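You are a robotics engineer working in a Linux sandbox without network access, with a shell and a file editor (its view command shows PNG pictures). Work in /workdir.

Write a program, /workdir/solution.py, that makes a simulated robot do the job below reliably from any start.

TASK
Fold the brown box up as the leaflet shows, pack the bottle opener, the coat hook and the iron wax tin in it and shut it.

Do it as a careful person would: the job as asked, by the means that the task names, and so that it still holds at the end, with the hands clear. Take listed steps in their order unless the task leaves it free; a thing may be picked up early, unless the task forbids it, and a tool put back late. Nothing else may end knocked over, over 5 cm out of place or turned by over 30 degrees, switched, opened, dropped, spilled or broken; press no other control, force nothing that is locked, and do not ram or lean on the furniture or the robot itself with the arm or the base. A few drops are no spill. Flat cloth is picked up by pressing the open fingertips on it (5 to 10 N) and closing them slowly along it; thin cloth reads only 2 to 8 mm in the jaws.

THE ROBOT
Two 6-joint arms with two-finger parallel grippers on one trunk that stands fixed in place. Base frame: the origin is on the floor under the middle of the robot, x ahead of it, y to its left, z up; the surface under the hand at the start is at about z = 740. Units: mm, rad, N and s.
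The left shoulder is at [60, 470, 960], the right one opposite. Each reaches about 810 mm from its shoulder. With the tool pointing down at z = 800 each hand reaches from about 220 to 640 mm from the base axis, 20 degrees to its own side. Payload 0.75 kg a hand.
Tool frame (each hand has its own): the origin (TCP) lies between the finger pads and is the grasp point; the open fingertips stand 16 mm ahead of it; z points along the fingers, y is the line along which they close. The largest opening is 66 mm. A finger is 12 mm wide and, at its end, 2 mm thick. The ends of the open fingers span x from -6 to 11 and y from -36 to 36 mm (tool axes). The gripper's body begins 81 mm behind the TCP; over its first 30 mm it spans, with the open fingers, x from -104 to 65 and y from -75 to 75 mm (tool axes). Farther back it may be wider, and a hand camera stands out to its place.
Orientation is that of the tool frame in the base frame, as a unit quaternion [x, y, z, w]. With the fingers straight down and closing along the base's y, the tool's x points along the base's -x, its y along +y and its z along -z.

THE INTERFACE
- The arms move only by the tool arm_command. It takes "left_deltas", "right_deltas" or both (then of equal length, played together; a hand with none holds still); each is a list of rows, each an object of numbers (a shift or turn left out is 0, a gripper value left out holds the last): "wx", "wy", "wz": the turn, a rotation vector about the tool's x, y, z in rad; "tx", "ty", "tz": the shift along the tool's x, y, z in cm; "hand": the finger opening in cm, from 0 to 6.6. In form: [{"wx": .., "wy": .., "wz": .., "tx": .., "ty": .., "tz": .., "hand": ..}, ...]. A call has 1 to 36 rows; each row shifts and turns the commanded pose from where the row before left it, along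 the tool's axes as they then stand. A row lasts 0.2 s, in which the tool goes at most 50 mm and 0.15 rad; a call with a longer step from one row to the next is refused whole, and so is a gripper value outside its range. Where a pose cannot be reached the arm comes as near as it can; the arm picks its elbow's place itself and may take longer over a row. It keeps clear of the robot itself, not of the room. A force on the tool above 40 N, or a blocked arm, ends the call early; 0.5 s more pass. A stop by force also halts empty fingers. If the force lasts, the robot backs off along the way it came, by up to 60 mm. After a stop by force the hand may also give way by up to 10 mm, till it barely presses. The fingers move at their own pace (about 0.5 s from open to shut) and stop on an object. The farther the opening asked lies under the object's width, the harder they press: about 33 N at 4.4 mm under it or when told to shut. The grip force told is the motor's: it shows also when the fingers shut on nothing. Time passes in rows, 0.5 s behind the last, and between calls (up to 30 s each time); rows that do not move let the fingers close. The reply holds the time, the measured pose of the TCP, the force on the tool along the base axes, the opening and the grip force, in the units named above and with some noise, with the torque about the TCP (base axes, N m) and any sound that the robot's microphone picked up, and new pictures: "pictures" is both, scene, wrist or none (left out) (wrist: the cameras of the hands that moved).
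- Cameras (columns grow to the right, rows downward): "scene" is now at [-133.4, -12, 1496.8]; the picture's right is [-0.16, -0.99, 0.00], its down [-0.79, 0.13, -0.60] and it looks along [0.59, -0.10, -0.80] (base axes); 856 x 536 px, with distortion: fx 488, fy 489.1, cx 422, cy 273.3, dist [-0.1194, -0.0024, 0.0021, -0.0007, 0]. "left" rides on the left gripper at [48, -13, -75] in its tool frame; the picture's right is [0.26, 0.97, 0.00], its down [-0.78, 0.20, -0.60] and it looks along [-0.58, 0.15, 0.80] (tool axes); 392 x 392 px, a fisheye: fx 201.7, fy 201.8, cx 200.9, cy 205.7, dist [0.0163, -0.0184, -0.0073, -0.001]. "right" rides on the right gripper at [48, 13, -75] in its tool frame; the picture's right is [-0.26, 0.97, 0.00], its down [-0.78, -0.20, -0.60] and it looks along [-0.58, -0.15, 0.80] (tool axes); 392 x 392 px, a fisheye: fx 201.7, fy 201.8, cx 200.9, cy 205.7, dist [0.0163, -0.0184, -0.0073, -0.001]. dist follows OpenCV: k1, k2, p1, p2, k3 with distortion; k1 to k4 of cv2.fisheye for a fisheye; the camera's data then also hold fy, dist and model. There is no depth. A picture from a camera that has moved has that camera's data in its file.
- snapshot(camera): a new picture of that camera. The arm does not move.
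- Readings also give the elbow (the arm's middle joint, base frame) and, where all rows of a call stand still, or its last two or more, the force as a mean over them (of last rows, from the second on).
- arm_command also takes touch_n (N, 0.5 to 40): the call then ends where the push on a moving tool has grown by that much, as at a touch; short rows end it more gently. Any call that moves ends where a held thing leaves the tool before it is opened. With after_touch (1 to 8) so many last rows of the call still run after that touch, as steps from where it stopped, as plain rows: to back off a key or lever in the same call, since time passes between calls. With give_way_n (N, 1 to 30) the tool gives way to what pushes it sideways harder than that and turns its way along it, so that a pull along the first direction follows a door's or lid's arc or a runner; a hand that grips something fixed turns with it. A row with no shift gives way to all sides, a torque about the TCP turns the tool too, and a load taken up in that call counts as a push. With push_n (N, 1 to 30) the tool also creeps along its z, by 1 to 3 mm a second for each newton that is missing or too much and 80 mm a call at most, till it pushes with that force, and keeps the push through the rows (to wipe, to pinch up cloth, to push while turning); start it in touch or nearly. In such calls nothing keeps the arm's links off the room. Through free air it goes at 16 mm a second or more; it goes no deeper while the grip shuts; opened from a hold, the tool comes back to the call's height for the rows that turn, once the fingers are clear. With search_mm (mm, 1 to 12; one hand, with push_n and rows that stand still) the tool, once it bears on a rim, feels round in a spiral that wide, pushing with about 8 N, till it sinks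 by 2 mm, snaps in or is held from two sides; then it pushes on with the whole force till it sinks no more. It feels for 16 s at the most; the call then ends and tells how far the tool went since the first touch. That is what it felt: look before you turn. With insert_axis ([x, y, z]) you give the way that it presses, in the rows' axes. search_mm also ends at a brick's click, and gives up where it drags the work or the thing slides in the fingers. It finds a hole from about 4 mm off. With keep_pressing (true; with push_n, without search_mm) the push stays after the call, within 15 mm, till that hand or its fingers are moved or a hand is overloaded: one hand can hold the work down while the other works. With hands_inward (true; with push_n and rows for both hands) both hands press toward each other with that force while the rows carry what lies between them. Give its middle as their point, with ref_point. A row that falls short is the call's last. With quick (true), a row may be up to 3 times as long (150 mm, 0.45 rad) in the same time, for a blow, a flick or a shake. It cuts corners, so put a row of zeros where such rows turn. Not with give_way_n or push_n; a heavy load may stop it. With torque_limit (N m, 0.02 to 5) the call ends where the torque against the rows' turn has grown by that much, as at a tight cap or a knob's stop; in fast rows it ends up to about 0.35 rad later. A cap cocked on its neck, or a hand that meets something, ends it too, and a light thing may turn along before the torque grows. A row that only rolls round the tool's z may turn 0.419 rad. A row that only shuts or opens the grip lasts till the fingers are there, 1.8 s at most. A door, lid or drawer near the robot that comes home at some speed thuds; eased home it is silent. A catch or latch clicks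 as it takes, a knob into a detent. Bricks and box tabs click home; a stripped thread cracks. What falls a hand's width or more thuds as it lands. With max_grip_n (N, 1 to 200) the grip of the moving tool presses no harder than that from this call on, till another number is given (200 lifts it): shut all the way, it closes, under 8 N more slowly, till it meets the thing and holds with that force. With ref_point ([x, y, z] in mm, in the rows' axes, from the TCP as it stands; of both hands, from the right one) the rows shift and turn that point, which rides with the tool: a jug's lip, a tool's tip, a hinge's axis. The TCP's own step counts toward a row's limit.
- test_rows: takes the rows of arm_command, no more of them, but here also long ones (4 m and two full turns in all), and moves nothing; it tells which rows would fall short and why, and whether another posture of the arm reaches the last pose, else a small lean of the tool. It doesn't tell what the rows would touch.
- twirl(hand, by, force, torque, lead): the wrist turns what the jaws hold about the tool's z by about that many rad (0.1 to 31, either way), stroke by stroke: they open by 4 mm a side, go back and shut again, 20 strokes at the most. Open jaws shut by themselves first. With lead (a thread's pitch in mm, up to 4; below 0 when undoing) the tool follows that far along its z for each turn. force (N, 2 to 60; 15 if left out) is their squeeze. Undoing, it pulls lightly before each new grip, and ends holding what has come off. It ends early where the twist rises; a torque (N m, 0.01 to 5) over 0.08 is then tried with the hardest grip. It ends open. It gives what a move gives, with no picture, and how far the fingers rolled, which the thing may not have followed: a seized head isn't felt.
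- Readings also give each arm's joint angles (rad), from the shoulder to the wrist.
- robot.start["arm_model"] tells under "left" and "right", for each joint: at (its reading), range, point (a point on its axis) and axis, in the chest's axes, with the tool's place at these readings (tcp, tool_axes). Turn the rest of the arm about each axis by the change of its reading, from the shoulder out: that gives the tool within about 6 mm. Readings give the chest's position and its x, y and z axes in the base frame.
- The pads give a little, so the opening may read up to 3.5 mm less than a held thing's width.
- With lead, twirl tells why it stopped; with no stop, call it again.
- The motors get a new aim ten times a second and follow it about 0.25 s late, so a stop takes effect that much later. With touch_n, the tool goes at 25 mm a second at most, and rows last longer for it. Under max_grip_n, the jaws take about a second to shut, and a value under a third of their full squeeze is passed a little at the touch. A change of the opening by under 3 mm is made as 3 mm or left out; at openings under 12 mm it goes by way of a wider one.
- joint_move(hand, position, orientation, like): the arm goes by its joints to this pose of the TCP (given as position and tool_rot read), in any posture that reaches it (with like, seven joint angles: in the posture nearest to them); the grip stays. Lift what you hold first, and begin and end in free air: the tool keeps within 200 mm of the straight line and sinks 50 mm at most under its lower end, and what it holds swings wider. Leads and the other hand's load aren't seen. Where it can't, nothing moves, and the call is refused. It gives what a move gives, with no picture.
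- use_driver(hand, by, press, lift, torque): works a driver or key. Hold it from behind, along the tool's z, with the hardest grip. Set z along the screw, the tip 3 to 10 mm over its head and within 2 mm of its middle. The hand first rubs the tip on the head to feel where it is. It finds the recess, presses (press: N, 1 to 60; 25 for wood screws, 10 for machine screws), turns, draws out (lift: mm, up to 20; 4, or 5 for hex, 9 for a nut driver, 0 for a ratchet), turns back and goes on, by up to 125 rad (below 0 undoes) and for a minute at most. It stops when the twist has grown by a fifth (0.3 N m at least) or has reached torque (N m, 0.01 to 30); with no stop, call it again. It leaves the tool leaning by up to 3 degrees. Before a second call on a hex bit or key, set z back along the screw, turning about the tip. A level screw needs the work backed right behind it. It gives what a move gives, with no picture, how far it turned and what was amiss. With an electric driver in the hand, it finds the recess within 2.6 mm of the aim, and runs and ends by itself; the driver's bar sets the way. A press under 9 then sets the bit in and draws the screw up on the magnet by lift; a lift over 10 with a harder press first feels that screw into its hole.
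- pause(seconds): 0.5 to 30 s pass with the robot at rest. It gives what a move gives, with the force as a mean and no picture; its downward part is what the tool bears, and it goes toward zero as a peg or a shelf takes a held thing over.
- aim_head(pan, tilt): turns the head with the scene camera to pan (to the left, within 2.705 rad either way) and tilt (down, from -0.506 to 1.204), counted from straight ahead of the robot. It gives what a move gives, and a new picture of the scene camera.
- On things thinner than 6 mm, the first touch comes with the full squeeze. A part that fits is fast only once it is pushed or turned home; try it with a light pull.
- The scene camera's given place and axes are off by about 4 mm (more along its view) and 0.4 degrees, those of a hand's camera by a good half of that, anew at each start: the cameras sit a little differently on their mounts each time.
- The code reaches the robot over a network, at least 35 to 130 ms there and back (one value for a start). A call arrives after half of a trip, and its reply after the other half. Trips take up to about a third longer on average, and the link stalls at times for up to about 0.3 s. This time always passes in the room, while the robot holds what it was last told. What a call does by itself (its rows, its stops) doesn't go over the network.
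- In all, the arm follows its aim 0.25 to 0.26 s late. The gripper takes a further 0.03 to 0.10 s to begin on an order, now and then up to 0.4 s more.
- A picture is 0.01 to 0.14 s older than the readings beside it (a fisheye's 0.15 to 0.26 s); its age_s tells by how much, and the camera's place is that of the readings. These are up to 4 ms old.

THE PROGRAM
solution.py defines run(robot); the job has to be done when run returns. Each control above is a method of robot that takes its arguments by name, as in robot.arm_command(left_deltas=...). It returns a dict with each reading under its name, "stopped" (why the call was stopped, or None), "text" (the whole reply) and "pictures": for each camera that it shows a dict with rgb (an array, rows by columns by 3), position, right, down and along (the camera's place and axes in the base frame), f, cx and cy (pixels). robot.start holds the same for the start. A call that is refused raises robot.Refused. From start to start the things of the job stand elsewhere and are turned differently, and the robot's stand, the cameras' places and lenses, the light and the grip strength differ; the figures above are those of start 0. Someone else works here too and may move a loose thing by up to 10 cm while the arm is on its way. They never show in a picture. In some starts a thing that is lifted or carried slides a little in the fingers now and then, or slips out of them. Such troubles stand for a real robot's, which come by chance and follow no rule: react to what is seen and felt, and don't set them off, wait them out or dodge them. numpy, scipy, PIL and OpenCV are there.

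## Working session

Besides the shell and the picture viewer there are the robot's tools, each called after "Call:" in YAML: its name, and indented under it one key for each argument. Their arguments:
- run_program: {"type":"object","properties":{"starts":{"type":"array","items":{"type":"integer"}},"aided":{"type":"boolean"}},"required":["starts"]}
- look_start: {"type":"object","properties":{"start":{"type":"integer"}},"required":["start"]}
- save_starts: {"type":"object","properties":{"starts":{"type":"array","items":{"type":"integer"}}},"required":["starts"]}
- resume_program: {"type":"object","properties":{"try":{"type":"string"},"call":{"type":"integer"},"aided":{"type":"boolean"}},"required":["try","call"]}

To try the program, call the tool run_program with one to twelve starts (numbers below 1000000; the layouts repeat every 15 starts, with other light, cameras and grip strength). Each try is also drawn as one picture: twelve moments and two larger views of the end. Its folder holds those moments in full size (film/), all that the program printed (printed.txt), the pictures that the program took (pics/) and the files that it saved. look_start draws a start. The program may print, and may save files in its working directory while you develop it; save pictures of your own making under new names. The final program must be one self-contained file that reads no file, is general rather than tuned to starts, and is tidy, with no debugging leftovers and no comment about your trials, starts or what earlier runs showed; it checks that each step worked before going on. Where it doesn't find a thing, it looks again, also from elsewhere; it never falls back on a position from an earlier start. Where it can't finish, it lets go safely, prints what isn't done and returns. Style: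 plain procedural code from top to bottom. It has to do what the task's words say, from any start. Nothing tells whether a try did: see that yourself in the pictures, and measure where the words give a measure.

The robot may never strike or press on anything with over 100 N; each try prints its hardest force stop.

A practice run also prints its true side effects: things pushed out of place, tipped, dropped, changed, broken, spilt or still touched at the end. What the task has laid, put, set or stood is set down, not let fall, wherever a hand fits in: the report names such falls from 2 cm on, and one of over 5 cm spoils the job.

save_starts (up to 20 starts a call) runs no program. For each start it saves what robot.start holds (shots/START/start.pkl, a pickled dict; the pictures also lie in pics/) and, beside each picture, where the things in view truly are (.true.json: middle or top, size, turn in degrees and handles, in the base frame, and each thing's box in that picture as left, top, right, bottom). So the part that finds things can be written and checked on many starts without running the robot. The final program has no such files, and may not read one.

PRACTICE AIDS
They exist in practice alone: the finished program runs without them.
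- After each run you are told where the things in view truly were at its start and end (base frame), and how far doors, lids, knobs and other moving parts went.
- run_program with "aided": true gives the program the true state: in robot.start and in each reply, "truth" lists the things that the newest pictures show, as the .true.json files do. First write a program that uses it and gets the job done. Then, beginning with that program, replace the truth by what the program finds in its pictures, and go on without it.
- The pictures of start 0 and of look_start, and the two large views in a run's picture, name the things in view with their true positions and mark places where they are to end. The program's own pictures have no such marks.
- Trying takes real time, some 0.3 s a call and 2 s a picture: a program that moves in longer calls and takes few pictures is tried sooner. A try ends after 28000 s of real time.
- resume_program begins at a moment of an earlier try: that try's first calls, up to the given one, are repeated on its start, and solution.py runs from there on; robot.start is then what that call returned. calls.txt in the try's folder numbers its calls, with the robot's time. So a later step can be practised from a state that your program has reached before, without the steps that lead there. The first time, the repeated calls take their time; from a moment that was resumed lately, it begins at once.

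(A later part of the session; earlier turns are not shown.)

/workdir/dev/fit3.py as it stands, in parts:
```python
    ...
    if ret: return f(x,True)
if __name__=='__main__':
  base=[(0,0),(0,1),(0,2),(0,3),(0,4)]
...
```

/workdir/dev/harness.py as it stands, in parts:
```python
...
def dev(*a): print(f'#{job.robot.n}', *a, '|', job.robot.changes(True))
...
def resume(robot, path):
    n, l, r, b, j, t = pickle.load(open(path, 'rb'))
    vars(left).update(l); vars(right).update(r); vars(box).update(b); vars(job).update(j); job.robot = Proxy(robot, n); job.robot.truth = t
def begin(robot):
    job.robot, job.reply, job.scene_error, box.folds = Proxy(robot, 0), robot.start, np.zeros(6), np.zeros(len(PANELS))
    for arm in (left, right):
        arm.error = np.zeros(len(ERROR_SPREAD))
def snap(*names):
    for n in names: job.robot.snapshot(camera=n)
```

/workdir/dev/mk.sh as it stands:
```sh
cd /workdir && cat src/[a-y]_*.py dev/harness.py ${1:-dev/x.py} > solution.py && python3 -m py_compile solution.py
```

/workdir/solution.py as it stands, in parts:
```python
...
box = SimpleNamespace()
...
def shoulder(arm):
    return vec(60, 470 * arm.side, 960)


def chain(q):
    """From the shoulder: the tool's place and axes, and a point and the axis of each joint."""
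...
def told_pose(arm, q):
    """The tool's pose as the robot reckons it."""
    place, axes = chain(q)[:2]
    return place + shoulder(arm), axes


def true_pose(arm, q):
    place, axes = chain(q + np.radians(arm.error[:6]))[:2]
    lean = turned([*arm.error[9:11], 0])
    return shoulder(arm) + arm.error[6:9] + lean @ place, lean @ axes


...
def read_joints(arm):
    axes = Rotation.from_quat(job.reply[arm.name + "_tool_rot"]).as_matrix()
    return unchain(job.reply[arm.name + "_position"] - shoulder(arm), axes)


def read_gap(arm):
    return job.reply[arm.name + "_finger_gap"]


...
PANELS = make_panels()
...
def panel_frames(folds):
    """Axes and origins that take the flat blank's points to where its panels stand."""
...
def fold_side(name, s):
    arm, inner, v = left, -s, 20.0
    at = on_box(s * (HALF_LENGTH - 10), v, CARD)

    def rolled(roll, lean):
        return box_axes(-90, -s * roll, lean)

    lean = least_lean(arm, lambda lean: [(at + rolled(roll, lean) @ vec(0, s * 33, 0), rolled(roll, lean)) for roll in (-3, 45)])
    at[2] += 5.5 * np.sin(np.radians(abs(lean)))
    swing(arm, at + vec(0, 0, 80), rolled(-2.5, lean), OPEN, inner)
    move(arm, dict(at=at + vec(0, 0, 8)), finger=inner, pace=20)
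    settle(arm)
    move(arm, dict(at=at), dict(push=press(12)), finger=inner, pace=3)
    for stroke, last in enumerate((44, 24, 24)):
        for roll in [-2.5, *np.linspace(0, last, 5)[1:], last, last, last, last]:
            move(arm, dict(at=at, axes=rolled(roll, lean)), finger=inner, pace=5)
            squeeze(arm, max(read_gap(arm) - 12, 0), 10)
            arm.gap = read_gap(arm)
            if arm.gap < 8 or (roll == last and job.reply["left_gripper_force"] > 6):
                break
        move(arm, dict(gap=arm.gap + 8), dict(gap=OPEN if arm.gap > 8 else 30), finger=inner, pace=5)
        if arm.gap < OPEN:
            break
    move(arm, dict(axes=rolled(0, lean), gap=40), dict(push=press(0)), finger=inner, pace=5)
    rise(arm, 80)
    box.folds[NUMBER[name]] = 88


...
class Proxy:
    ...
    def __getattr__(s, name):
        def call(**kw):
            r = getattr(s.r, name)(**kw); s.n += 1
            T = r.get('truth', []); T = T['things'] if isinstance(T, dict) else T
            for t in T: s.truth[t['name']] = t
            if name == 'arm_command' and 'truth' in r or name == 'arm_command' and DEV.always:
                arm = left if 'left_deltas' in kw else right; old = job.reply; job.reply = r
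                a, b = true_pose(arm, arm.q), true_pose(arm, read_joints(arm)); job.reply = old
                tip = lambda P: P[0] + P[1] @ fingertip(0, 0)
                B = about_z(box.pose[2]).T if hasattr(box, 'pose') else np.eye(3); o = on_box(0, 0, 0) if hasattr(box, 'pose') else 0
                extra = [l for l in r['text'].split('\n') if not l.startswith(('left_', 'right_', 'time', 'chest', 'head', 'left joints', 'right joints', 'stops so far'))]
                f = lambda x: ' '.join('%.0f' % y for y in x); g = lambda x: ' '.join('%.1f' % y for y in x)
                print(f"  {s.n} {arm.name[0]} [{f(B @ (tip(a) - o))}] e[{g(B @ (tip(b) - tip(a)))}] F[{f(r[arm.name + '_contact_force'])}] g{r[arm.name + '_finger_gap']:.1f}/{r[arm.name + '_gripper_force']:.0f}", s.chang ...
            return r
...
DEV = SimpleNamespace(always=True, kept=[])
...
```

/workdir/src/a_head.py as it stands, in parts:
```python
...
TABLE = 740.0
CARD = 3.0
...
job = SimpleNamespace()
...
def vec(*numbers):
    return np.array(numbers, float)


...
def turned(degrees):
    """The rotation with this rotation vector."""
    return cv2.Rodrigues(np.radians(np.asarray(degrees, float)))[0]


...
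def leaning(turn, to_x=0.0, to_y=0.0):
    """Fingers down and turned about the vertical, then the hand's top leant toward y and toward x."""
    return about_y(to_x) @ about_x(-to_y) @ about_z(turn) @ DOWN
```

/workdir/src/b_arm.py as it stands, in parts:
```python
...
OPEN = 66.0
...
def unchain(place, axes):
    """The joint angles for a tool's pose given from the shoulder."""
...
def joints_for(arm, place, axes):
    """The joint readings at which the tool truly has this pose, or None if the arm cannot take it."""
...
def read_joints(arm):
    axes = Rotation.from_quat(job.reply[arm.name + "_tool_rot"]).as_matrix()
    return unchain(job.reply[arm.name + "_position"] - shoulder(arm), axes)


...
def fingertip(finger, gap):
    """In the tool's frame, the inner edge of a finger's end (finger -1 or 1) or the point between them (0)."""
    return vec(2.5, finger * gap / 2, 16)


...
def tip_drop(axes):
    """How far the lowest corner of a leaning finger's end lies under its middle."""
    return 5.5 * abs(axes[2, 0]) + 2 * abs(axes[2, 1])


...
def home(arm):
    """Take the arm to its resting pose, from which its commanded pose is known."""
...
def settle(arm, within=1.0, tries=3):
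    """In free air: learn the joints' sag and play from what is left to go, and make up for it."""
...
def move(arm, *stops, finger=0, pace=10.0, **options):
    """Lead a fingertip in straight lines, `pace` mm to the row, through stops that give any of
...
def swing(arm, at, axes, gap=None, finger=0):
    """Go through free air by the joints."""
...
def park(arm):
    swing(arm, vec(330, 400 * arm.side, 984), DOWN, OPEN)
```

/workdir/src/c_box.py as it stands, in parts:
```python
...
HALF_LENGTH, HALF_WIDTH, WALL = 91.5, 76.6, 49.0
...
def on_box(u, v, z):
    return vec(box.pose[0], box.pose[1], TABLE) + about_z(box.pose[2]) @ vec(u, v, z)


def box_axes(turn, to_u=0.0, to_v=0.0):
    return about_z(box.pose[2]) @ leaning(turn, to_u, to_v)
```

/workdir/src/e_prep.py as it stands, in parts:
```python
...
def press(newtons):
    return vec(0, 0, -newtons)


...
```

```bash
cd /workdir && cut -c1-220 runs/020_start0/printed.txt | head -120; ls runs/020_start0; ls start0/pics
```

```text
#5 blank 0.9481011797647185 [424.6   6.9  -0.3] | box=433,10,0/-1/0
  8 l [-85 153 120] e[0.7 -0.1 1.6] F[-3 3 0] g66.1/0 
  11 l [-25 103 100] e[0.1 0.1 -0.0] F[0 -0 2] g66.1/0 
  14 l [-95 33 80] e[-0.8 1.2 -1.7] F[-5 6 0] g66.1/0 
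  17 l [-26 193 90] e[0.2 -0.9 1.4] F[6 -5 -2] g66.1/0 
  20 l [-35 53 120] e[-0.4 -0.5 0.1] F[4 -5 -2] g66.1/0 
  23 l [-75 123 70] e[1.2 0.1 0.1] F[-3 4 1] g66.1/0 
  26 l [-5 143 60] e[-0.1 -0.7 1.6] F[3 -4 -4] g66.1/0 
  29 l [-22 147 96] e[-0.6 -0.9 1.0] F[4 -3 -2] g66.1/0 
  30 l [-83 50 48] e[-0.9 1.3 -1.1] F[-5 6 1] g66.1/0 
  31 l [-83 50 20] e[-1.5 -0.9 -0.4] F[1 -2 2] g66.1/0 
  32 l [-83 50 20] e[-0.3 0.1 -0.8] F[-1 0 0] g66.1/0 
  33 l [-83 50 16] e[-1.5 0.8 -1.6] F[-2 2 2] g66.1/0 
  34 l [-83 50 14] e[-1.5 0.4 -1.2] F[-1 1 1] g66.1/0 
  35 l [-83 50 12] e[-1.4 0.6 -1.1] F[-1 0 2] g66.1/0 
  36 l [-83 50 10] e[-1.6 0.7 -1.3] F[-0 1 2] g66.1/0 
  37 l [-83 50 8] e[-1.4 0.5 -0.4] F[-1 2 3] g65.8/0 
  38 l [-83 50 6] e[-1.3 0.5 1.4] F[-2 4 6] g65.8/0 
  39 l [-83 50 4] e[-1.2 0.4 3.3] F[-2 5 9] g65.5/0 
  40 l [-76 50 53] e[2.5 1.8 -2.0] F[-0 0 -3] g66.1/0 
#40 touch 1.9565133686385252 [-0.2  0.5  0.5  1.4 -1.8 -0.5 -1.6 -2.1 -0.1 -0.2 -0.5  0.5  1.2 -0.9 -0.1 -0.  -0.1] [434.7   8.5  -0.4] | box=433,10,0/-1/0
#40 touch 2.7332811336701752 [-0.1  0.6  0.8  1.4 -1.8 -0.6 -1.  -3.   0.1 -0.4 -0.8  0.5  1.  -0.3 -0.1 -0.1 -0.1] [435.4   8.9  -0.2] 1518 | box=433,10,0/-1/0
  41 l [-107 391 244] e[-0.6 -0.3 4.4] F[4 -1 2] g66.1/0 
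#43 seen 322 [435.4   8.9  -0.2] {} | box=433,10,0/-1/0
  46 r [-95 -31 120] e[-0.3 0.2 0.4] F[-3 -6 1] g66.1/0 
  49 r [-35 4 100] e[-0.7 0.1 -1.1] F[-0 2 3] g66.1/0 
  52 r [-106 53 80] e[1.3 -1.1 -0.3] F[-5 -9 0] g66.1/0 
  55 r [-35 -59 90] e[0.7 1.5 -1.0] F[4 5 -2] g66.1/0 
  58 r [-46 39 120] e[0.1 -1.1 -1.1] F[5 7 -2] g66.1/0 
  61 r [-85 -10 70] e[-0.6 -1.2 -0.5] F[-4 -8 0] g66.1/0 
  64 r [-15 -24 60] e[-1.6 1.4 -0.2] F[4 6 -2] g66.1/0 
  67 r [-32 -28 96] e[-0.6 -0.6 0.4] F[4 6 -2] g66.1/0 
  68 r [-83 -50 48] e[2.0 -0.3 0.5] F[-5 -6 1] g66.1/0 
  69 r [-83 -50 20] e[0.4 -1.2 -1.4] F[-1 1 2] g66.1/0 
  70 r [-83 -50 20] e[1.0 -1.5 -1.5] F[4 4 -2] g66.1/0 
  71 r [-83 -50 20] e[-1.6 -0.0 -0.4] F[4 7 -3] g66.1/0 
  72 r [-83 -50 20] e[-0.8 1.6 1.7] F[1 -0 -3] g66.1/0 
  73 r [-83 -50 16] e[-0.9 -0.0 -1.4] F[-4 -4 2] g66.1/0 
  74 r [-83 -50 14] e[-0.4 0.4 0.1] F[-2 -4 1] g66.1/0 
  75 r [-83 -50 12] e[-0.0 1.4 0.7] F[-1 -1 2] g66.1/0 
  76 r [-83 -50 10] e[0.5 2.0 1.5] F[0 -0 2] g66.1/0 
  77 r [-83 -50 8] e[0.3 0.9 0.2] F[-2 -2 2] g66.1/0 
  78 r [-83 -50 6] e[0.4 0.8 1.3] F[-1 -1 2] g65.8/0 
  79 r [-83 -50 4] e[0.6 0.9 3.1] F[-2 -3 6] g65.8/0 
  80 r [-76 -50 53] e[0.2 2.3 1.2] F[-1 0 -2] g66.1/0 box=433,10,1/-1/0
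#80 touch 2.041581623489378 [ 0.7  0.3 -0.6 -1.5  1.3 -0.1  7.1  0.9 -0.8  0.1  0.2  1.3  1.8 -0.8 -0.2 -0.  -0.1] [435.4   8.9  -0.2] | box=433,10,1/-1/0
#80 touch 2.7307226051467524 [ 0.7  0.2 -0.4 -1.5  1.2 -0.   7.9  1.1 -0.2  0.1  0.2  1.3  1.5 -0.3 -0.2 -0.  -0.1] [435.4   8.9  -0.2] 1534 | box=433,10,1/-1/0
  81 r [-104 -409 244] e[-0.5 -0.6 5.7] F[4 1 0] g66.1/0 
#83 seen 323 [435.5   9.1  -0.2] {} | box=433,10,1/-1/0
MARK surveyed call=83 box=433,10,1/-1/0
  84 l [-0 0 83] e[0.1 1.5 -4.9] F[-8 10 0] g66.1/0 
  85 l [-0 -0 15] e[0.0 0.5 -1.1] F[1 -2 1] g66.1/0 
  86 l [-0 -0 3] e[-1.0 2.3 0.1] F[-7 9 15] g65.5/0 box=433,9,0/-1/0
  87 l [-56 101 3] e[2.7 -4.1 0.0] F[4 -7 4] g66.1/0 box=384,100,0/-1/0
  88 l [-56 101 3] e[2.3 -3.1 -0.3] F[4 -5 -1] g65.8/0 box=384,101,0/-1/0
  89 l [-56 103 83] e[0.1 0.1 -4.7] F[0 0 -3] g66.1/0 box=384,101,1/-1/0
  90 l [-50 290 244] e[0.5 0.1 3.7] F[3 -1 0] g66.1/0 
#92 seen 326 [386.3  99.6  -0.4] {} | box=384,101,1/-1/0
MARK placed call=92 box=384,101,1/-1/0
  93 l [114 20 82] e[-2.3 0.4 -3.0] F[-9 6 0] g66.1/0 
  94 l [114 20 10] e[-1.1 -0.6 -0.7] F[-1 -0 1] g66.1/0 
  95 l [114 20 10] e[-0.4 -0.3 -1.3] F[-0 0 2] g66.1/0 
  96 l [114 20 10] e[-0.5 1.7 -1.5] F[-4 3 0] g66.1/0 
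  97 l [114 20 10] e[1.9 -0.3 2.6] F[-8 5 1] g66.1/0 
  98 l [114 20 2] e[2.7 -0.9 -0.2] F[-2 0 14] g66.1/0 box=384,101,0/-1/0
  99 l [114 20 2] e[2.7 -0.9 -0.2] F[-4 1 14] g65.8/0 
  100 l [114 20 2] e[0.0 -1.1 -0.5] F[-4 1 18] g56.6/10 box=386,101,0/-1/0
  101 l [109 20 8] e[3.4 -0.4 -0.3] F[8 -6 10] g56.0/7 box=385,101,0/0/0 far=15.4
  102 l [109 20 8] e[2.9 -0.0 -0.2] F[8 -4 10] g55.7/9 box=384,101,0/0/0
  103 l [107 20 13] e[2.1 1.6 -0.6] F[6 -1 12] g50.4/8 box=381,101,0/1/0 far=25.5
  104 l [107 20 13] e[-2.2 2.1 -3.8] F[2 -1 10] g37.0/0 box=378,101,0/1/0 far=7.6
  105 l [97 20 13] e[5.8 2.4 0.1] F[7 -5 10] g36.4/0 
  106 l [97 20 13] e[0.5 2.8 -3.2] F[4 -2 8] g22.7/0 
  107 l [90 20 11] e[6.2 2.7 0.5] F[4 -1 15] g22.1/0 
  108 l [90 20 11] e[1.7 2.3 -3.9] F[4 -0 13] g9.0/0 
  109 l [85 20 6] e[6.5 2.3 0.9] F[6 -3 15] g9.0/0 
  110 l [85 20 6] e[4.2 2.8 -2.0] F[5 -3 13] g0.6/0 box=379,102,0/1/0
  111 l [95 20 16] e[1.7 3.7 -2.7] F[1 1 9] g29.1/0 box=377,102,0/1/0
  112 l [105 20 6] e[1.7 0.6 -0.0] F[-4 2 4] g40.3/0 box=377,101,1/1/0 far=4.0
  113 l [105 20 86] e[-1.1 2.9 -11.8] F[-0 -0 -2] g40.6/0 box=375,102,1/1/0 far=6.5
#116 seen 336 [377.4 100.3   1.7] {'far': np.float64(77.6)} | box=375,102,1/1/0 far=6.5
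MARK far call=116 box=375,102,1/1/0 far=6.5
  117 l [-114 20 82] e[1.7 -2.9 -2.1] F[3 -4 -2] g66.1/0 
  118 l [-114 20 10] e[0.1 -1.2 1.6] F[1 -0 2] g66.1/0 
  119 l [-114 20 10] e[-1.0 0.9 -1.3] F[1 0 2] g66.1/0 
  120 l [-114 20 10] e[0.1 0.2 -1.5] F[2 -3 -2] g66.1/0 
  121 l [-114 20 10] e[-0.7 0.7 -1.2] F[2 -4 -4] g66.1/0 
  122 l [-114 20 2] e[-1.3 0.1 -0.4] F[-0 -2 16] g65.8/0 box=375,102,0/1/0
  123 l [-114 20 2] e[-1.3 0.1 -0.3] F[0 -1 16] g65.8/0 
  124 l [-114 20 2] e[2.4 0.6 -0.2] F[1 1 12] g56.0/10 box=374,102,0/1/0
  125 l [-109 20 8] e[-1.3 0.4 -0.5] F[-7 6 14] g55.4/8 box=375,101,0/1/0 near=15.6
  126 l [-109 20 8] e[-0.6 -0.3 -0.6] F[-6 4 14] g55.2/10 
  127 l [-107 20 13] e[0.0 -0.3 -0.5] F[-9 6 16] g54.3/9 box=376,100,0/0/0 near=27.6
  128 l [-107 20 13] e[0.8 -0.4 -0.7] F[-7 3 14] g54.3/9 box=377,99,0/0/0
  129 l [-104 20 18] e[0.4 -0.8 -0.9] F[-8 4 18] g52.4/8 near=38.8
  130 l [-104 20 18] e[0.5 -0.9 -2.3] F[-5 0 15] g45.9/10 box=382,99,0/0/0 near=34.1
  131 l [-98 20 19] e[-2.5 -1.1 -0.1] F[-11 5 24] g45.9/9 near=44.5
  132 l [-98 20 19] e[-2.3 -1.1 -0.1] F[-12 6 23] g45.9/9 box=382,98,0/0/0
  133 l [-105 20 26] e[1.7 -1.3 -1.4] F[-1 -4 14] g63.6/0 box=386,98,0/0/0 near=18.9
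  134 l [-114 20 2] e[1.4 -0.9 -0.3] F[4 -6 3] g65.8/1 box=386,99,0/0/0
  135 l [-114 20 2] e[2.0 0.4 0.0] F[2 -4 4] g53.2/1 box=379,99,0/-1/0
  136 l [-108 20 6] e[-3.9 0.4 -0.6] F[-7 6 14] g52.1/0 
  137 l [-108 20 6] e[-0.9 -0.4 -0.7] F[-5 4 12] g46.5/9 box=380,98,0/-1/0
  138 l [-104 20 8] e[-3.0 -0.4 -0.5] F[-8 5 14] g46.5/8 box=381,97,0/-2/0 near=24.1
  139 l [-104 20 8] e[-2.0 -0.8 -0.4] F[-6 3 13] g46.5/8 box=382,97,0/-2/0
  140 l [-104 20 10] e[-2.0 -1.1 -0.4] F[-7 5 16] g46.2/8 near=29.8
  141 l [-104 20 10] e[-1.1 -1.5 -0.4] F[-7 4 15] g46.2/8 box=383,96,0/-2/0
  142 l [-103 20 12] e[-1.1 -1.3 -0.5] F[-8 4 18] g45.9/9 near=35.4
  143 l [-103 20 12] e[-1.0 -1.3 -0.5] F[-8 4 16] g45.9/9 
  144 l [-112 20 16] e[3.8 -1.6 -1.0] F[2 -4 7] g65.0/0 box=387,96,0/-2/0 near=19.6
  145 l [-114 20 2] e[2.6 -0.6 -0.4] F[4 -6 4] g66.1/0 box=386,97,0/-2/0 near=18.9
  146 l [-114 20 2] e[2.3 0.6 -0.4] F[4 -4 5] g55.7/1 box=381,98,0/-2/0
  147 l [-109 20 6] e[-2.4 0.7 -0.4] F[-6 6 12] g54.6/0 box=380,98,0/-2/0
  148 l [-109 20 6] e[1.4 0.2 -0.6] F[-4 3 12] g46.8/9 
  149 l [-104 20 8] e[-2.4 0.1 -0.5] F[-8 6 16] g46.5/8 box=381,97,0/-2/0 near=24.8
  150 l [-104 20 8] e[-1.7 -0.6 -0.2] F[-7 4 14] g46.5/8 box=382,97,0/-2/0
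  151 l [-104 20 10] e[-1.5 -0.6 -0.5] F[-8 5 14] g46.2/8 box=382,96,0/-2/0 near=30.1
  152 l [-104 20 10] e[-0.3 -0.9 -0.3] F[-8 5 15] g46.2/9 box=383,96,0/-3/0
  153 l [-103 20 12] e[-0.5 -0.9 -0.4] F[-10 5 17] g46.2/9 box=383,95,0/-3/0 near=35.8
  154 l [-103 20 12] e[-0.4 -0.9 -0.4] F[-8 5 18] g46.2/9 
0040_survey_left.pkl
0043_seen.pkl
0080_survey_right.pkl
0083_seen.pkl
0092_seen.pkl
0116_seen.pkl
0160_seen.pkl
calls.txt
film
film.png
mark_far.pkl
mark_near.pkl
mark_placed.pkl
mark_surveyed.pkl
pics
printed.txt
solution.py
000_left.json
000_left.png
000_right.json
000_right.png
000_scene.json
000_scene.png
```

View /workdir/start0/pics/000_scene.png

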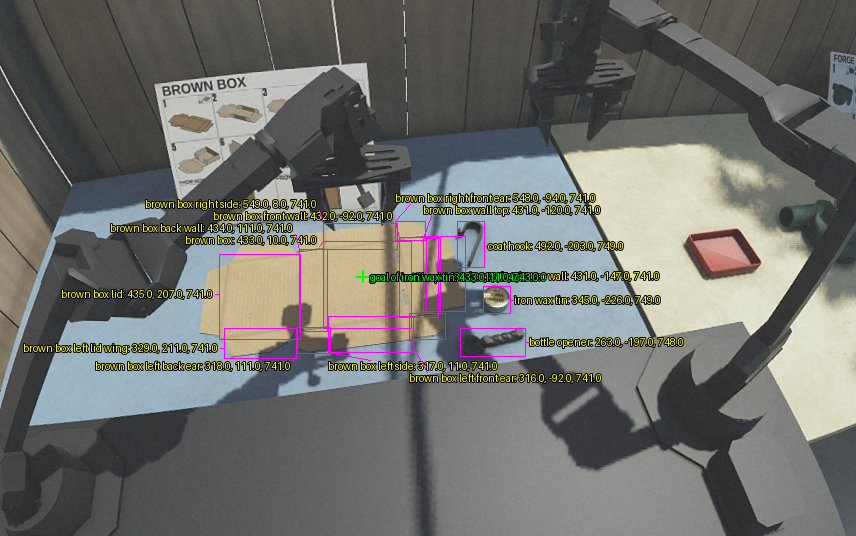

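```bash
cd /workdir && cat > dev/x.py <<'EOF'
def hold_floor(arm, u, v, axes, force=15):
    at = on_box(u, v, CARD + tip_drop(axes))
    swing(arm, at + vec(0, 0, 80), axes, OPEN)
    move(arm, dict(at=at + vec(0, 0, 12)), pace=20)
    move(arm, dict(at=at), dict(push=press(force)), pace=4)
def arc(s, v, r, th):
    t = np.radians(th)
    return on_box(s * (HALF_LENGTH + r * np.cos(t)), v, max(r * np.sin(t), 0) + 1.5)
def run(robot):
    resume(robot, '/workdir/runs/020_start0/mark_placed.pkl')
    hold_floor(right, 0, -45, box_axes(-90, 0, -20))
    s, v = 1, 25
    axes = box_axes(90, s * 22, 12)
    swing(left, arc(s, v, 58, 0) + vec(0, 0, 70), axes, 0.0)
    move(left, dict(at=arc(s, v, 58, 0) + vec(0, 0, 10)), pace=20); settle(left)
    move(left, dict(at=arc(s, v, 58, 0)), dict(push=press(3)), pace=3)
    move(left, dict(at=arc(s, v, 47, 0)), pace=2)
    for th in (10, 20, 30, 40, 50):
        move(left, dict(at=arc(s, v, 47, th), push=press(0)), pace=3)
    move(left, dict(at=arc(s, v, 62, 30)), dict(at=arc(s, v, 60, 0)), pace=6)
    move(left, dict(at=arc(s, v, 45, 3)), pace=4)
    move(left, dict(at=arc(s, v, 38, 15)), pace=4)
    th0 = 15
    for th, wait in ((60, 0), (90, 0), (90, 10), (120, 0), (150, 0)):
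        move(left, *[dict(at=arc(s, v, 36, t)) for t in np.linspace(th0, th, 6)[1:]], pace=5)
        if wait: job.reply = job.robot.pause(seconds=wait); dev('waited')
        th0 = th - 65 if th > 70 else 10
        move(left, *[dict(at=arc(s, v, 36, t)) for t in np.linspace(th, max(th0 - 25, 10), 6)[1:]], pace=5)
        th0 = max(th0 - 25, 10)
        dev('released')
    job.reply = job.robot.pause(seconds=20); dev('waited')
    snap('scene', 'left', 'right')
EOF
sh dev/mk.sh
```

```text
(no output)
```

Call:
resume_program:
  try: "020_start0"
  call: 92
  aided: true

```text
start 0: the program crashed; ended at 131 s after 3 calls; force stops 0; side effects: gift box is still touched; picture: runs/021_start0/film.png
truly, at the start (base frame, mm): brown box middle [433.0, 10.0, 741.0], turned -1.0 degrees; bottle opener middle [263.0, -197.0, 748.0], turned 95.0 degrees; brown box inside top [433.0, 11.0, 743.0], turned -1.0 degrees; coat hook middle [492.0, -203.0, 749.0], turned 150.0 degrees; iron wax tin middle [345.0, -226.0, 749.0], turned 75.0 degrees; brown box left side middle [317.0, 11.0, 741.0], turned to 0.0 degrees (shut 90.0, open 0.0); brown box left front ear middle [316.0, -92.0, 741.0], turned to -0.0 degrees (shut 90.0, open 0.0); brown box left back ear middle [318.0, 111.0, 741.0], turned to 0.0 degrees (shut 90.0, open 0.0); brown box front wall middle [432.0, -92.0, 741.0], turned to -0.0 degrees (shut 90.0, open 0.0); brown box back wall middle [434.0, 111.0, 741.0], turned to -0.0 degrees (shut 90.0, open 0.0); brown box wall top middle [431.0, -120.0, 741.0], turned to -0.0 degrees (shut 90.0, open 0.0); brown box inner wall middle [431.0, -147.0, 741.0], turned to -0.0 degrees (shut 90.0, open 0.0); brown box right side middle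 [549.0, 8.0, 741.0], turned to 0.0 degrees (shut 90.0, open 0.0); brown box left lid wing middle [329.0, 211.0, 741.0], turned to 0.0 degrees (shut 90.0, open 0.0); brown box right front ear middle [548.0, -94.0, 741.0], turned to -0.0 degrees (shut 90.0, open 0.0); brown box lid middle [435.0, 207.0, 741.0], turned to 0.0 degrees (shut 90.0, open 0.0)
truly, at the end (base frame, mm): brown box middle [384.0, 101.0, 741.0], turned -1.0 degrees; bottle opener middle [263.0, -197.0, 748.0], turned 95.0 degrees; brown box inside top [384.0, 103.0, 743.0], turned -1.0 degrees; coat hook middle [492.0, -203.0, 749.0], turned 150.0 degrees; iron wax tin middle [345.0, -226.0, 749.0], turned 75.0 degrees; brown box front wall middle [383.0, 0.0, 742.0], turned to 0.1 degrees (shut 90.0, open 0.0); brown box wall top middle [383.0, -28.0, 742.0], turned to -0.0 degrees (shut 90.0, open 0.0); brown box inner wall middle [382.0, -55.0, 742.0], turned to -0.0 degrees (shut 90.0, open 0.0); brown box left front ear middle [267.0, 0.0, 742.0], turned to 0.0 degrees (shut 90.0, open 0.0); brown box left side middle [268.0, 103.0, 742.0], turned to 0.1 degrees (shut 90.0, open 0.0); brown box right front ear middle [499.0, -3.0, 742.0], turned to 0.0 degrees (shut 90.0, open 0.0); brown box right side middle [500.0, 100.0, 742.0], turned to 0.0 degrees (shut 90.0, open 0.0); brown box back wall middle [385.0, 202.0, 741.0], turned to 0.0 degrees (shut 90.0, open 0.0); brown box left back ear middle [269.0, 203.0, 742.0], turned to 0.1 degrees (shut 90.0, open 0.0); brown box right back ear middle [501.0, 201.0, 742.0], turned to 0.1 degrees (shut 90.0, open 0.0); brown box lid middle [386.0, 298.0, 742.0], turned to -0.0 degrees (shut 90.0, open 0.0)
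truly, parts that move: brown box left side turns from 90 (shut) to 0 (open) degrees: 0 at the start, 0 to 0.1 on the way, 0.1 at the end; brown box left front ear turns from 90 (shut) to 0 (open) degrees: -0 at the start, -0 to -0 on the way, 0 at the end; brown box left back ear turns from 90 (shut) to 0 (open) degrees: 0 at the start, 0 to 0.1 on the way, 0.1 at the end; brown box front wall turns from 90 (shut) to 0 (open) degrees: -0 at the start, -0 to 0.1 on the way, 0.1 at the end; brown box back wall turns from 90 (shut) to 0 (open) degrees: -0 at the start, -0 to -0 on the way, 0 at the end; brown box wall top turns from 90 (shut) to 0 (open) degrees: -0 at the start, -0 to -0 on the way, -0 at the end; brown box inner wall turns from 90 (shut) to 0 (open) degrees: -0 at the start, -0 to -0 on the way, -0 at the end; brown box right side turns from 90 (shut) to 0 (open) degrees: 0 at the start, 0 to 0 on the way, 0 at the end
  93 r [0 -45 85] e[-1.4 1.4 -1.7] F[-5 -8 1] g66.1/0 box=384,101,1/-1/0
  94 r [0 -45 17] e[-4.1 1.1 -1.9] F[0 2 2] g66.1/0 
  95 r [0 -45 5] e[-2.9 0.7 -1.1] F[1 4 18] g65.8/0 box=384,101,0/-1/0
Traceback (most recent call last):
  File "solution.py", line 692, in run
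    swing(left, arc(s, v, 58, 0) + vec(0, 0, 70), axes, 0.0)
    ~~~~~^^^^^^^^^^^^^^^^^^^^^^^^^^^^^^^^^^^^^^^^^^^^^^^^^^^
  File "solution.py", line 254, in swing
    raise Trouble(f"the {arm.name} hand cannot reach {at.round()}")
<run_path>.Trouble: the left hand cannot reach [536. 124. 812.]
```

```bash
cd /workdir && cat > dev/dry.py <<'EOF'
"""Dry run of solution.py: kinematics and clearances only.  python3 dev/dry.py [-v]"""
import sys, runpy, pickle, numpy as np
from scipy.spatial import cKDTree
from scipy.spatial.transform import Rotation
import types
S = types.ModuleType('S'); exec(compile(open('/workdir/solution.py').read(), 'solution.py', 'exec'), S.__dict__)
def brick(x, y, z, step=8):
    g = [np.linspace(a, b, max(2, int((b - a) / step) + 1)) for a, b in (x, y, z)]
    P = np.stack(np.meshgrid(*g, indexing='ij'), -1).reshape(-1, 3)
    return P[np.any((P == P.min(0)) | (P == P.max(0)), 1)]
def hand_points(arm, gap):
    parts = {}
    for f in (-1, 1):
        pts = []
        for z in np.linspace(16, -76, 24):
            d = 16 - z; w = min(5.5 + d * 0.33, 28); c = 2.5 * max(0, 1 - d / 68)
            for x in np.linspace(c - w, c + w, 2 + int(w / 3)):
                for y in np.linspace(0.114 * d, min(2 + 0.424 * d, 34), 2 + int(d / 20)):
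                    pts.append((x, f * (gap / 2 + y), z))
        parts['finger%+d' % f] = np.array(pts)
    parts['rail'] = brick((-22, 22), (-75, 75), (-103, -76))
    parts['d405'] = np.vstack([brick((-115, -55), (-23, 23), (-140, -95)), brick((-60, -20), (-20, 20), (-125, -100))])
    parts['eye'] = brick((48, 70), (-13 * arm.side - 11, -13 * arm.side + 11), (-92, -70))
    parts['wrist'] = brick((-28, 28), (-28, 28), (-215, -103), 14)
    return parts
def world(arm, q, gap):
    p, R = S.true_pose(arm, q)
    out = {k: p + v @ R.T for k, v in hand_points(arm, gap).items()}
    _, _, J, _ = S.chain(q); J = J + S.shoulder(arm)
    ring = brick((-25, 25), (-25, 25), (-25, 25), 25)
    out['forearm'] = np.vstack([J[2] + t * (J[3] - J[2]) + ring for t in np.linspace(0, 1, 8)])
    return out
def panel_clear(P, skip=()):
    import cv2
    axes, org = S.panel_frames(S.box.folds); best = {}
    for i, (name, (*_, outline)) in enumerate(S.PANELS.items()):
        L = (P - org[i]) @ axes[i]; o = np.array(outline)
        d = np.linalg.norm(np.maximum(0, np.maximum(np.r_[o.min(0), 0] - L, L - np.r_[o.max(0), 3])), axis=1)
        best[name] = d.min()
    return best
class Refused(Exception): pass
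class Fake:
    Refused = Refused; start = {}
    def __init__(s): s.pose = {}; s.gap = {}; s.q = {}; s.n = 0
    def reply(s):
        r = dict(stopped=None, text='', pictures={})
        for arm in (S.left, S.right):
            p, R = S.told_pose(arm, arm.q)
            r.update({arm.name + '_position': p, arm.name + '_tool_rot': Rotation.from_matrix(R).as_quat(), arm.name + '_finger_gap': arm.gap,
                      arm.name + '_contact_force': np.zeros(3), arm.name + '_gripper_force': 10.0})
        return r
    def __getattr__(s, name): return lambda **k: s.reply()
FAKE = Fake(); LOG = []
old_rows_to, old_send = S.rows_to, S.send
def rows_to(arm, q, push):
    LOG.append((arm, q)); return old_rows_to(arm, q, push)
def send(arm, rows, **o):
    worst = {}
    def note(k, d):
        worst[k] = min(worst.get(k, 1e9), d)
    for a, q in LOG[::-2]:
        other = S.right if a is S.left else S.left
        W, O = world(a, q, a.gap), world(other, other.q, other.gap)
        tree = cKDTree(np.vstack(list(O.values()))); names = np.concatenate([[k] * len(v) for k, v in O.items()])
        for k, P in W.items():
            d, i = tree.query(P); j = d.argmin()
            if d[j] < 30: note(f'{k}~other.{names[i[j]]}', d[j])
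            d = np.linalg.norm(np.maximum(0, P[:, [0, 2]] - [168, 833]), axis=1).min()
            if d < 25 and k != 'forearm': note(f'{k}~stand', d)
            if not k.startswith('finger'):
                if P[:, 2].min() - 740 < 20: note(f'{k}~table', P[:, 2].min() - 740)
                for n, d in panel_clear(P).items():
                    if d < 10: note(f'{k}~{n}', d)
    LOG.clear(); S.job.reply = FAKE.reply(); FAKE.n += 1
    if worst:
        import traceback
        fr = [f for f in traceback.extract_stack() if f.filename == 'solution.py' and f.name not in ('move', 'swing', 'settle', 'rise')][-1]
        msg = f'{arm.name} {fr.name}:{fr.lineno} ' + ' '.join(f'{k}={v:.0f}' for k, v in sorted(worst.items(), key=lambda x: x[1])[:4])
        if msg != getattr(send, 'last', ''): print(msg)
        send.last = msg
    return True
S.rows_to, S.send = rows_to, send
S.relocate = lambda *a, **k: None
S.look = lambda *a, **k: []
S.dev = S.keep = S.mark = S.snap = lambda *a, **k: None
S.DEV.dry = True
if __name__ == '__main__':
    try: S.run(FAKE); print('dry ok', FAKE.n, 'calls')
    except S.Trouble as e:
        import traceback
        print('TROUBLE', e, [f'{f.name}:{f.lineno}' for f in traceback.extract_tb(e.__traceback__)][1:-1])
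EOF
sed -i 's/axes = box_axes(90, s \* 22, 12)/axes = box_axes(90, s * 8, 20)/' dev/x.py && sh dev/mk.sh && python3 dev/dry.py
```

```text
dry ok 25 calls
```

Call:
resume_program:
  try: "020_start0"
  call: 92
  aided: true

```text
start 0: the program ran to its end; ended at 220 s after 33 calls; force stops 0; side effects: gift box is still touched; picture: runs/022_start0/film.png
truly, at the start (base frame, mm): brown box middle [433.0, 10.0, 741.0], turned -1.0 degrees; bottle opener middle [263.0, -197.0, 748.0], turned 95.0 degrees; brown box inside top [433.0, 11.0, 743.0], turned -1.0 degrees; coat hook middle [492.0, -203.0, 749.0], turned 150.0 degrees; iron wax tin middle [345.0, -226.0, 749.0], turned 75.0 degrees; brown box left side middle [317.0, 11.0, 741.0], turned to 0.0 degrees (shut 90.0, open 0.0); brown box left front ear middle [316.0, -92.0, 741.0], turned to -0.0 degrees (shut 90.0, open 0.0); brown box left back ear middle [318.0, 111.0, 741.0], turned to 0.0 degrees (shut 90.0, open 0.0); brown box front wall middle [432.0, -92.0, 741.0], turned to -0.0 degrees (shut 90.0, open 0.0); brown box back wall middle [434.0, 111.0, 741.0], turned to -0.0 degrees (shut 90.0, open 0.0); brown box wall top middle [431.0, -120.0, 741.0], turned to -0.0 degrees (shut 90.0, open 0.0); brown box inner wall middle [431.0, -147.0, 741.0], turned to -0.0 degrees (shut 90.0, open 0.0); brown box right side middle [549.0, 8.0, 741.0], turned to 0.0 degrees (shut 90.0, open 0.0); brown box left lid wing middle [329.0, 211.0, 741.0], turned to 0.0 degrees (shut 90.0, open 0.0); brown box right front ear middle [548.0, -94.0, 741.0], turned to -0.0 degrees (shut 90.0, open 0.0); brown box lid middle [435.0, 207.0, 741.0], turned to 0.0 degrees (shut 90.0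, open 0.0)
truly, at the end (base frame, mm): brown box middle [382.0, 102.0, 741.0], turned 0.0 degrees; bottle opener middle [263.0, -197.0, 748.0], turned 95.0 degrees; brown box inside top [382.0, 103.0, 743.0], turned 0.0 degrees; coat hook middle [492.0, -203.0, 749.0], turned 150.0 degrees; iron wax tin middle [345.0, -226.0, 749.0], turned 75.0 degrees; brown box front wall middle [383.0, 0.0, 742.0], turned to 0.1 degrees (shut 90.0, open 0.0); brown box right side middle [498.0, 103.0, 741.0], turned to 0.0 degrees (shut 90.0, open 0.0); brown box wall top middle [383.0, -28.0, 742.0], turned to -0.0 degrees (shut 90.0, open 0.0); brown box right back ear middle [497.0, 203.0, 742.0], turned to 0.1 degrees (shut 90.0, open 0.0); brown box inner wall middle [383.0, -55.0, 742.0], turned to -0.0 degrees (shut 90.0, open 0.0); brown box left front ear middle [267.0, -2.0, 742.0], turned to 0.0 degrees (shut 90.0, open 0.0); brown box left side middle [266.0, 101.0, 742.0], turned to 0.1 degrees (shut 90.0, open 0.0); brown box right front ear middle [499.0, 0.0, 741.0], turned to 0.0 degrees (shut 90.0, open 0.0); brown box back wall middle [381.0, 203.0, 741.0], turned to 0.0 degrees (shut 90.0, open 0.0); brown box right lid wing middle [486.0, 303.0, 742.0], turned to 0.0 degrees (shut 90.0, open 0.0); brown box left back ear middle [265.0, 201.0, 742.0], turned to 0.1 degrees (shut 90.0, open 0.0)
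truly, parts that move: brown box left side turns from 90 (shut) to 0 (open) degrees: 0 at the start, 0 to 0.1 on the way, 0.1 at the end; brown box left front ear turns from 90 (shut) to 0 (open) degrees: -0 at the start, -0 to -0 on the way, 0 at the end; brown box left back ear turns from 90 (shut) to 0 (open) degrees: 0 at the start, 0 to 0.1 on the way, 0.1 at the end; brown box front wall turns from 90 (shut) to 0 (open) degrees: -0 at the start, -0 to 0.1 on the way, 0.1 at the end; brown box back wall turns from 90 (shut) to 0 (open) degrees: -0 at the start, -0 to -0 on the way, 0 at the end; brown box wall top turns from 90 (shut) to 0 (open) degrees: -0 at the start, -0 to -0 on the way, -0 at the end; brown box inner wall turns from 90 (shut) to 0 (open) degrees: -0 at the start, -0 to -0 on the way, -0 at the end; brown box right side turns from 90 (shut) to 0 (open) degrees: 0 at the start, 0 to 3.5 on the way, 0 at the end
  93 r [0 -45 85] e[-1.4 1.4 -1.7] F[-5 -8 1] g66.1/0 box=384,101,1/-1/0
  94 r [0 -45 17] e[-4.1 1.1 -1.9] F[0 2 2] g66.1/0 
  95 r [0 -45 5] e[-2.9 0.7 -1.1] F[1 4 18] g65.8/0 box=384,101,0/-1/0
  96 l [150 25 71] e[-0.1 1.9 -2.9] F[-9 5 1] g0.0/26 
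  97 l [150 25 11] e[-0.8 0.7 -1.9] F[-1 0 2] g0.0/26 
  98 l [150 25 11] e[-2.8 0.4 -6.1] F[7 -4 -1] g0.0/26 
  99 l [150 25 11] e[-1.8 1.0 -3.9] F[-2 1 -2] g0.0/26 
  100 l [150 25 11] e[-1.3 0.4 -2.2] F[-3 1 -2] g0.0/26 
  101 l [150 25 2] e[3.2 -0.3 3.1] F[2 0 1] g0.0/26 
  102 l [138 25 1] e[6.6 3.8 0.3] F[11 -4 -1] g0.0/25 
  103 l [138 25 10] e[0.6 -1.0 -2.7] F[8 -3 -3] g0.0/26 far=1.2
  104 l [136 25 18] e[1.1 -0.8 -2.6] F[9 -4 -3] g0.0/25 
  105 l [132 25 25] e[2.4 -1.3 -2.3] F[9 -6 -3] g0.0/26 
  106 l [128 25 32] e[1.6 -0.3 -2.4] F[9 -4 -4] g0.0/26 
  107 l [122 25 38] e[2.5 -0.2 -2.2] F[9 -4 -2] g0.0/26 
  108 l [151 25 2] e[2.2 0.8 3.9] F[-9 5 3] g0.0/25 
  109 l [136 25 4] e[6.0 1.0 0.2] F[13 -7 -4] g0.0/26 far=3.5
  110 l [128 25 11] e[3.6 -0.4 -1.2] F[8 -5 -2] g0.0/26 box=382,102,0/1/0 far=-0.0
  111 l [109 25 33] e[1.8 -1.2 -1.0] F[8 -3 -3] g0.0/26 
  112 l [127 25 8] e[3.0 0.2 4.2] F[-8 4 2] g0.0/26 
#112 released | box=382,102,0/1/0
  113 l [91 25 37] e[2.5 -1.8 -0.6] F[8 -5 -2] g0.0/26 
  114 l [127 25 8] e[2.5 0.3 3.9] F[-8 3 2] g0.0/26 
#114 released | box=382,102,0/1/0
  115 l [91 25 37] e[2.8 -0.9 -0.3] F[8 -4 -2] g0.0/26 
#116 waited | box=382,102,0/1/0
  117 l [127 25 8] e[2.5 0.1 4.3] F[-8 4 1] g0.0/26 
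#117 released | box=382,102,0/1/0
  118 l [73 25 33] e[3.2 -1.8 0.8] F[7 -4 -3] g0.0/26 
  119 l [123 25 20] e[2.9 0.6 5.0] F[-9 4 1] g0.0/25 
#119 released | box=382,102,0/1/0
  120 l [60 25 20] e[3.2 -2.4 1.0] F[8 -4 -3] g0.0/25 
  121 l [110 25 33] e[3.3 -0.5 4.8] F[-8 4 2] g0.0/25 
#121 released | box=382,102,0/1/0
#122 waited | box=382,102,0/0/0
```

```bash
cd /workdir && cat > dev/x_sysid.py <<'EOF'
def run(robot):
    begin(robot); DEV.always = False
    home(left); home(right)
    rng = np.random.default_rng(1); data = []
    def log(arm, rows_q, pace):
        r = job.reply
        data.append(dict(arm=arm.name, cmd=rows_q, q=read_joints(arm), F=np.array(r[arm.name + '_contact_force']), T=np.array(r[arm.name + '_ft_torque']), pace=pace, stop=r['stopped'], t=r['time']))
    CMD = []
    plain = rows_to
    def spy(arm, q, push):
        rows = plain(arm, q, push); CMD.append(unchain(arm.command[0] - shoulder(arm), arm.command[1])); return rows
    globals()['rows_to'] = spy
    globals()['settle'] = lambda *a, **k: None
    for arm in (left, right):
        for big in range(22):
            while True:
                at = vec(rng.uniform(260, 540), arm.side * rng.uniform(-80, 300), TABLE + rng.uniform(70, 130))
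                axes = leaning(arm.side * rng.uniform(-200, 100), rng.uniform(-25, 25), arm.side * rng.uniform(-15, 35))
                if all(joints_for(arm, at + d - axes @ fingertip(0, 0), axes) is not None for d in (vec(30, -30 * arm.side, 0), vec(0, 0, 0))): break
            CMD.clear(); swing(arm, at, axes); log(arm, np.array(CMD), 0)
            for small in range(5):
                size = rng.choice([3, 8, 20]); pace = rng.choice([2, 4, 10])
                d = rng.normal(size=3); d *= size / np.linalg.norm(d)
                try:
                    CMD.clear(); move(arm, dict(at=at + d, axes=axes @ turned(rng.normal(size=3) * size * 0.2 * rng.integers(2))), pace=pace); log(arm, np.array(CMD), pace)
                except Trouble: pass
                if small == 4 and big % 3 == 0:
                    job.reply = job.robot.pause(seconds=2); log(arm, np.array(CMD[-1:]), -1)
        park(arm)
    pickle.dump(data, open('sysid.pkl', 'wb'))
EOF
sh dev/mk.sh dev/x_sysid.py
```

```text
(no output)
```

Call:
run_program:
  starts: [0,7]

```text
start 0: the program ran to its end; ended at 566 s after 280 calls; force stops 0; side effects: none; picture: runs/023_start0/film.png
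truly, at the start (base frame, mm): brown box middle [433.0, 10.0, 741.0], turned -1.0 degrees; bottle opener middle [263.0, -197.0, 748.0], turned 95.0 degrees; brown box inside top [433.0, 11.0, 743.0], turned -1.0 degrees; coat hook middle [492.0, -203.0, 749.0], turned 150.0 degrees; iron wax tin middle [345.0, -226.0, 749.0], turned 75.0 degrees; brown box left side middle [317.0, 11.0, 741.0], turned to 0.0 degrees (shut 90.0, open 0.0); brown box left front ear middle [316.0, -92.0, 741.0], turned to -0.0 degrees (shut 90.0, open 0.0); brown box left back ear middle [318.0, 111.0, 741.0], turned to 0.0 degrees (shut 90.0, open 0.0); brown box front wall middle [432.0, -92.0, 741.0], turned to -0.0 degrees (shut 90.0, open 0.0); brown box back wall middle [434.0, 111.0, 741.0], turned to -0.0 degrees (shut 90.0, open 0.0); brown box wall top middle [431.0, -120.0, 741.0], turned to -0.0 degrees (shut 90.0, open 0.0); brown box inner wall middle [431.0, -147.0, 741.0], turned to -0.0 degrees (shut 90.0, open 0.0); brown box right side middle [549.0, 8.0, 741.0], turned to 0.0 degrees (shut 90.0, open 0.0); brown box left lid wing middle [329.0, 211.0, 741.0], turned to 0.0 degrees (shut 90.0, open 0.0); brown box right front ear middle [548.0, -94.0, 741.0], turned to -0.0 degrees (shut 90.0, open 0.0); brown box lid middle [435.0, 207.0, 741.0], turned to 0.0 degrees (shut 90.0, open 0.0)
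truly, at the end (base frame, mm): brown box middle [433.0, 10.0, 741.0], turned -1.0 degrees; bottle opener middle [263.0, -197.0, 748.0], turned 95.0 degrees; brown box inside top [433.0, 11.0, 743.0], turned -1.0 degrees; coat hook middle [492.0, -203.0, 749.0], turned 150.0 degrees; iron wax tin middle [345.0, -226.0, 749.0], turned 75.0 degrees; brown box lid flap middle [435.0, 298.0, 741.0], turned to 0.0 degrees (shut 90.0, open 0.0); brown box left lid wing middle [329.0, 211.0, 741.0], turned to 0.0 degrees (shut 90.0, open 0.0); brown box lid middle [435.0, 207.0, 741.0], turned to 0.0 degrees (shut 90.0, open 0.0); brown box inner wall middle [431.0, -147.0, 741.0], turned to -0.0 degrees (shut 90.0, open 0.0); brown box right lid wing middle [540.0, 209.0, 741.0], turned to 0.0 degrees (shut 90.0, open 0.0); brown box left back ear middle [318.0, 111.0, 741.0], turned to 0.0 degrees (shut 90.0, open 0.0); brown box wall top middle [431.0, -120.0, 741.0], turned to -0.0 degrees (shut 90.0, open 0.0); brown box back wall middle [434.0, 111.0, 741.0], turned to -0.0 degrees (shut 90.0, open 0.0); brown box left front ear middle [316.0, -92.0, 741.0], turned to -0.0 degrees (shut 90.0, open 0.0); brown box front wall middle [432.0, -92.0, 741.0], turned to -0.0 degrees (shut 90.0, open 0.0); scrap tray middle [377.0, -730.0, 752.0], turned -90.0 degrees
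truly, parts that move: brown box left side turns from 90 (shut) to 0 (open) degrees: 0 at the start, 0 to 0 on the way, 0 at the end; brown box left front ear turns from 90 (shut) to 0 (open) degrees: -0 at the start, -0 to -0 on the way, -0 at the end; brown box left back ear turns from 90 (shut) to 0 (open) degrees: 0 at the start, 0 to 0 on the way, 0 at the end; brown box front wall turns from 90 (shut) to 0 (open) degrees: -0 at the start, -0 to -0 on the way, -0 at the end; brown box back wall turns from 90 (shut) to 0 (open) degrees: -0 at the start, -0 to -0 on the way, -0 at the end; brown box wall top turns from 90 (shut) to 0 (open) degrees: -0 at the start, -0 to -0 on the way, -0 at the end; brown box inner wall turns from 90 (shut) to 0 (open) degrees: -0 at the start, -0 to -0 on the way, -0 at the end; brown box right side turns from 90 (shut) to 0 (open) degrees: 0 at the start, 0 to 0 on the way, 0 at the end

start 7: the program ran to its end; ended at 547 s after 280 calls; force stops 0; side effects: none; picture: runs/023_start7/film.png
truly, at the start (base frame, mm): brown box middle [323.0, 109.0, 741.0], turned 2.0 degrees; bottle opener middle [255.0, -104.0, 748.0], turned 165.0 degrees; brown box inside top [323.0, 111.0, 743.0], turned 2.0 degrees; coat hook middle [462.0, -233.0, 749.0], turned 172.0 degrees; iron wax tin middle [338.0, -226.0, 749.0], turned -113.0 degrees; brown box inner wall middle [328.0, -47.0, 741.0], turned to -0.0 degrees (shut 90.0, open 0.0); brown box wall top middle [327.0, -20.0, 741.0], turned to -0.0 degrees (shut 90.0, open 0.0); brown box left side middle [207.0, 106.0, 741.0], turned to 0.0 degrees (shut 90.0, open 0.0); brown box front wall middle [326.0, 8.0, 741.0], turned to -0.0 degrees (shut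 90.0, open 0.0); brown box left front ear middle [211.0, 3.0, 741.0], turned to -0.0 degrees (shut 90.0, open 0.0); brown box back wall middle [320.0, 211.0, 741.0], turned to -0.0 degrees (shut 90.0, open 0.0); brown box right front ear middle [442.0, 11.0, 741.0], turned to -0.0 degrees (shut 90.0, open 0.0); brown box left back ear middle [204.0, 206.0, 741.0], turned to 0.0 degrees (shut 90.0, open 0.0); brown box right side middle [439.0, 113.0, 741.0], turned to 0.0 degrees (shut 90.0, open 0.0); brown box right back ear middle [436.0, 214.0, 741.0], turned to 0.0 degrees (shut 90.0, open 0.0); brown box lid middle [317.0, 306.0, 741.0], turned to 0.0 degrees (shut 90.0, open 0.0)
truly, at the end (base frame, mm): brown box middle [323.0, 109.0, 741.0], turned 2.0 degrees; bottle opener middle [255.0, -104.0, 748.0], turned 165.0 degrees; brown box inside top [323.0, 111.0, 743.0], turned 2.0 degrees; coat hook middle [462.0, -233.0, 749.0], turned 172.0 degrees; iron wax tin middle [338.0, -226.0, 749.0], turned -113.0 degrees; brown box lid flap middle [314.0, 398.0, 741.0], turned to 0.0 degrees (shut 90.0, open 0.0); brown box lid middle [317.0, 306.0, 741.0], turned to 0.0 degrees (shut 90.0, open 0.0); brown box right lid wing middle [422.0, 313.0, 741.0], turned to 0.0 degrees (shut 90.0, open 0.0); brown box left lid wing middle [211.0, 306.0, 741.0], turned to 0.0 degrees (shut 90.0, open 0.0); brown box back wall middle [320.0, 211.0, 741.0], turned to -0.0 degrees (shut 90.0, open 0.0); brown box right back ear middle [436.0, 214.0, 741.0], turned to 0.0 degrees (shut 90.0, open 0.0); brown box left back ear middle [204.0, 206.0, 741.0], turned to 0.0 degrees (shut 90.0, open 0.0); scrap tray middle [377.0, -680.0, 752.0], turned -90.0 degrees; brown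 box right side middle [439.0, 113.0, 741.0], turned to 0.0 degrees (shut 90.0, open 0.0); brown box left side middle [207.0, 106.0, 741.0], turned to 0.0 degrees (shut 90.0, open 0.0); brown box inner wall middle [328.0, -47.0, 741.0], turned to -0.0 degrees (shut 90.0, open 0.0)
truly, parts that move: brown box inner wall turns from 90 (shut) to 0 (open) degrees: -0 at the start, -0 to -0 on the way, -0 at the end; brown box wall top turns from 90 (shut) to 0 (open) degrees: -0 at the start, -0 to -0 on the way, -0 at the end; brown box left side turns from 90 (shut) to 0 (open) degrees: 0 at the start, 0 to 0 on the way, 0 at the end; brown box front wall turns from 90 (shut) to 0 (open) degrees: -0 at the start, -0 to -0 on the way, -0 at the end; brown box left front ear turns from 90 (shut) to 0 (open) degrees: -0 at the start, -0 to -0 on the way, -0 at the end; brown box back wall turns from 90 (shut) to 0 (open) degrees: -0 at the start, -0 to -0 on the way, -0 at the end; brown box right front ear turns from 90 (shut) to 0 (open) degrees: -0 at the start, -0 to -0 on the way, -0 at the end; brown box left back ear turns from 90 (shut) to 0 (open) degrees: 0 at the start, 0 to 0 on the way, 0 at the end
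```

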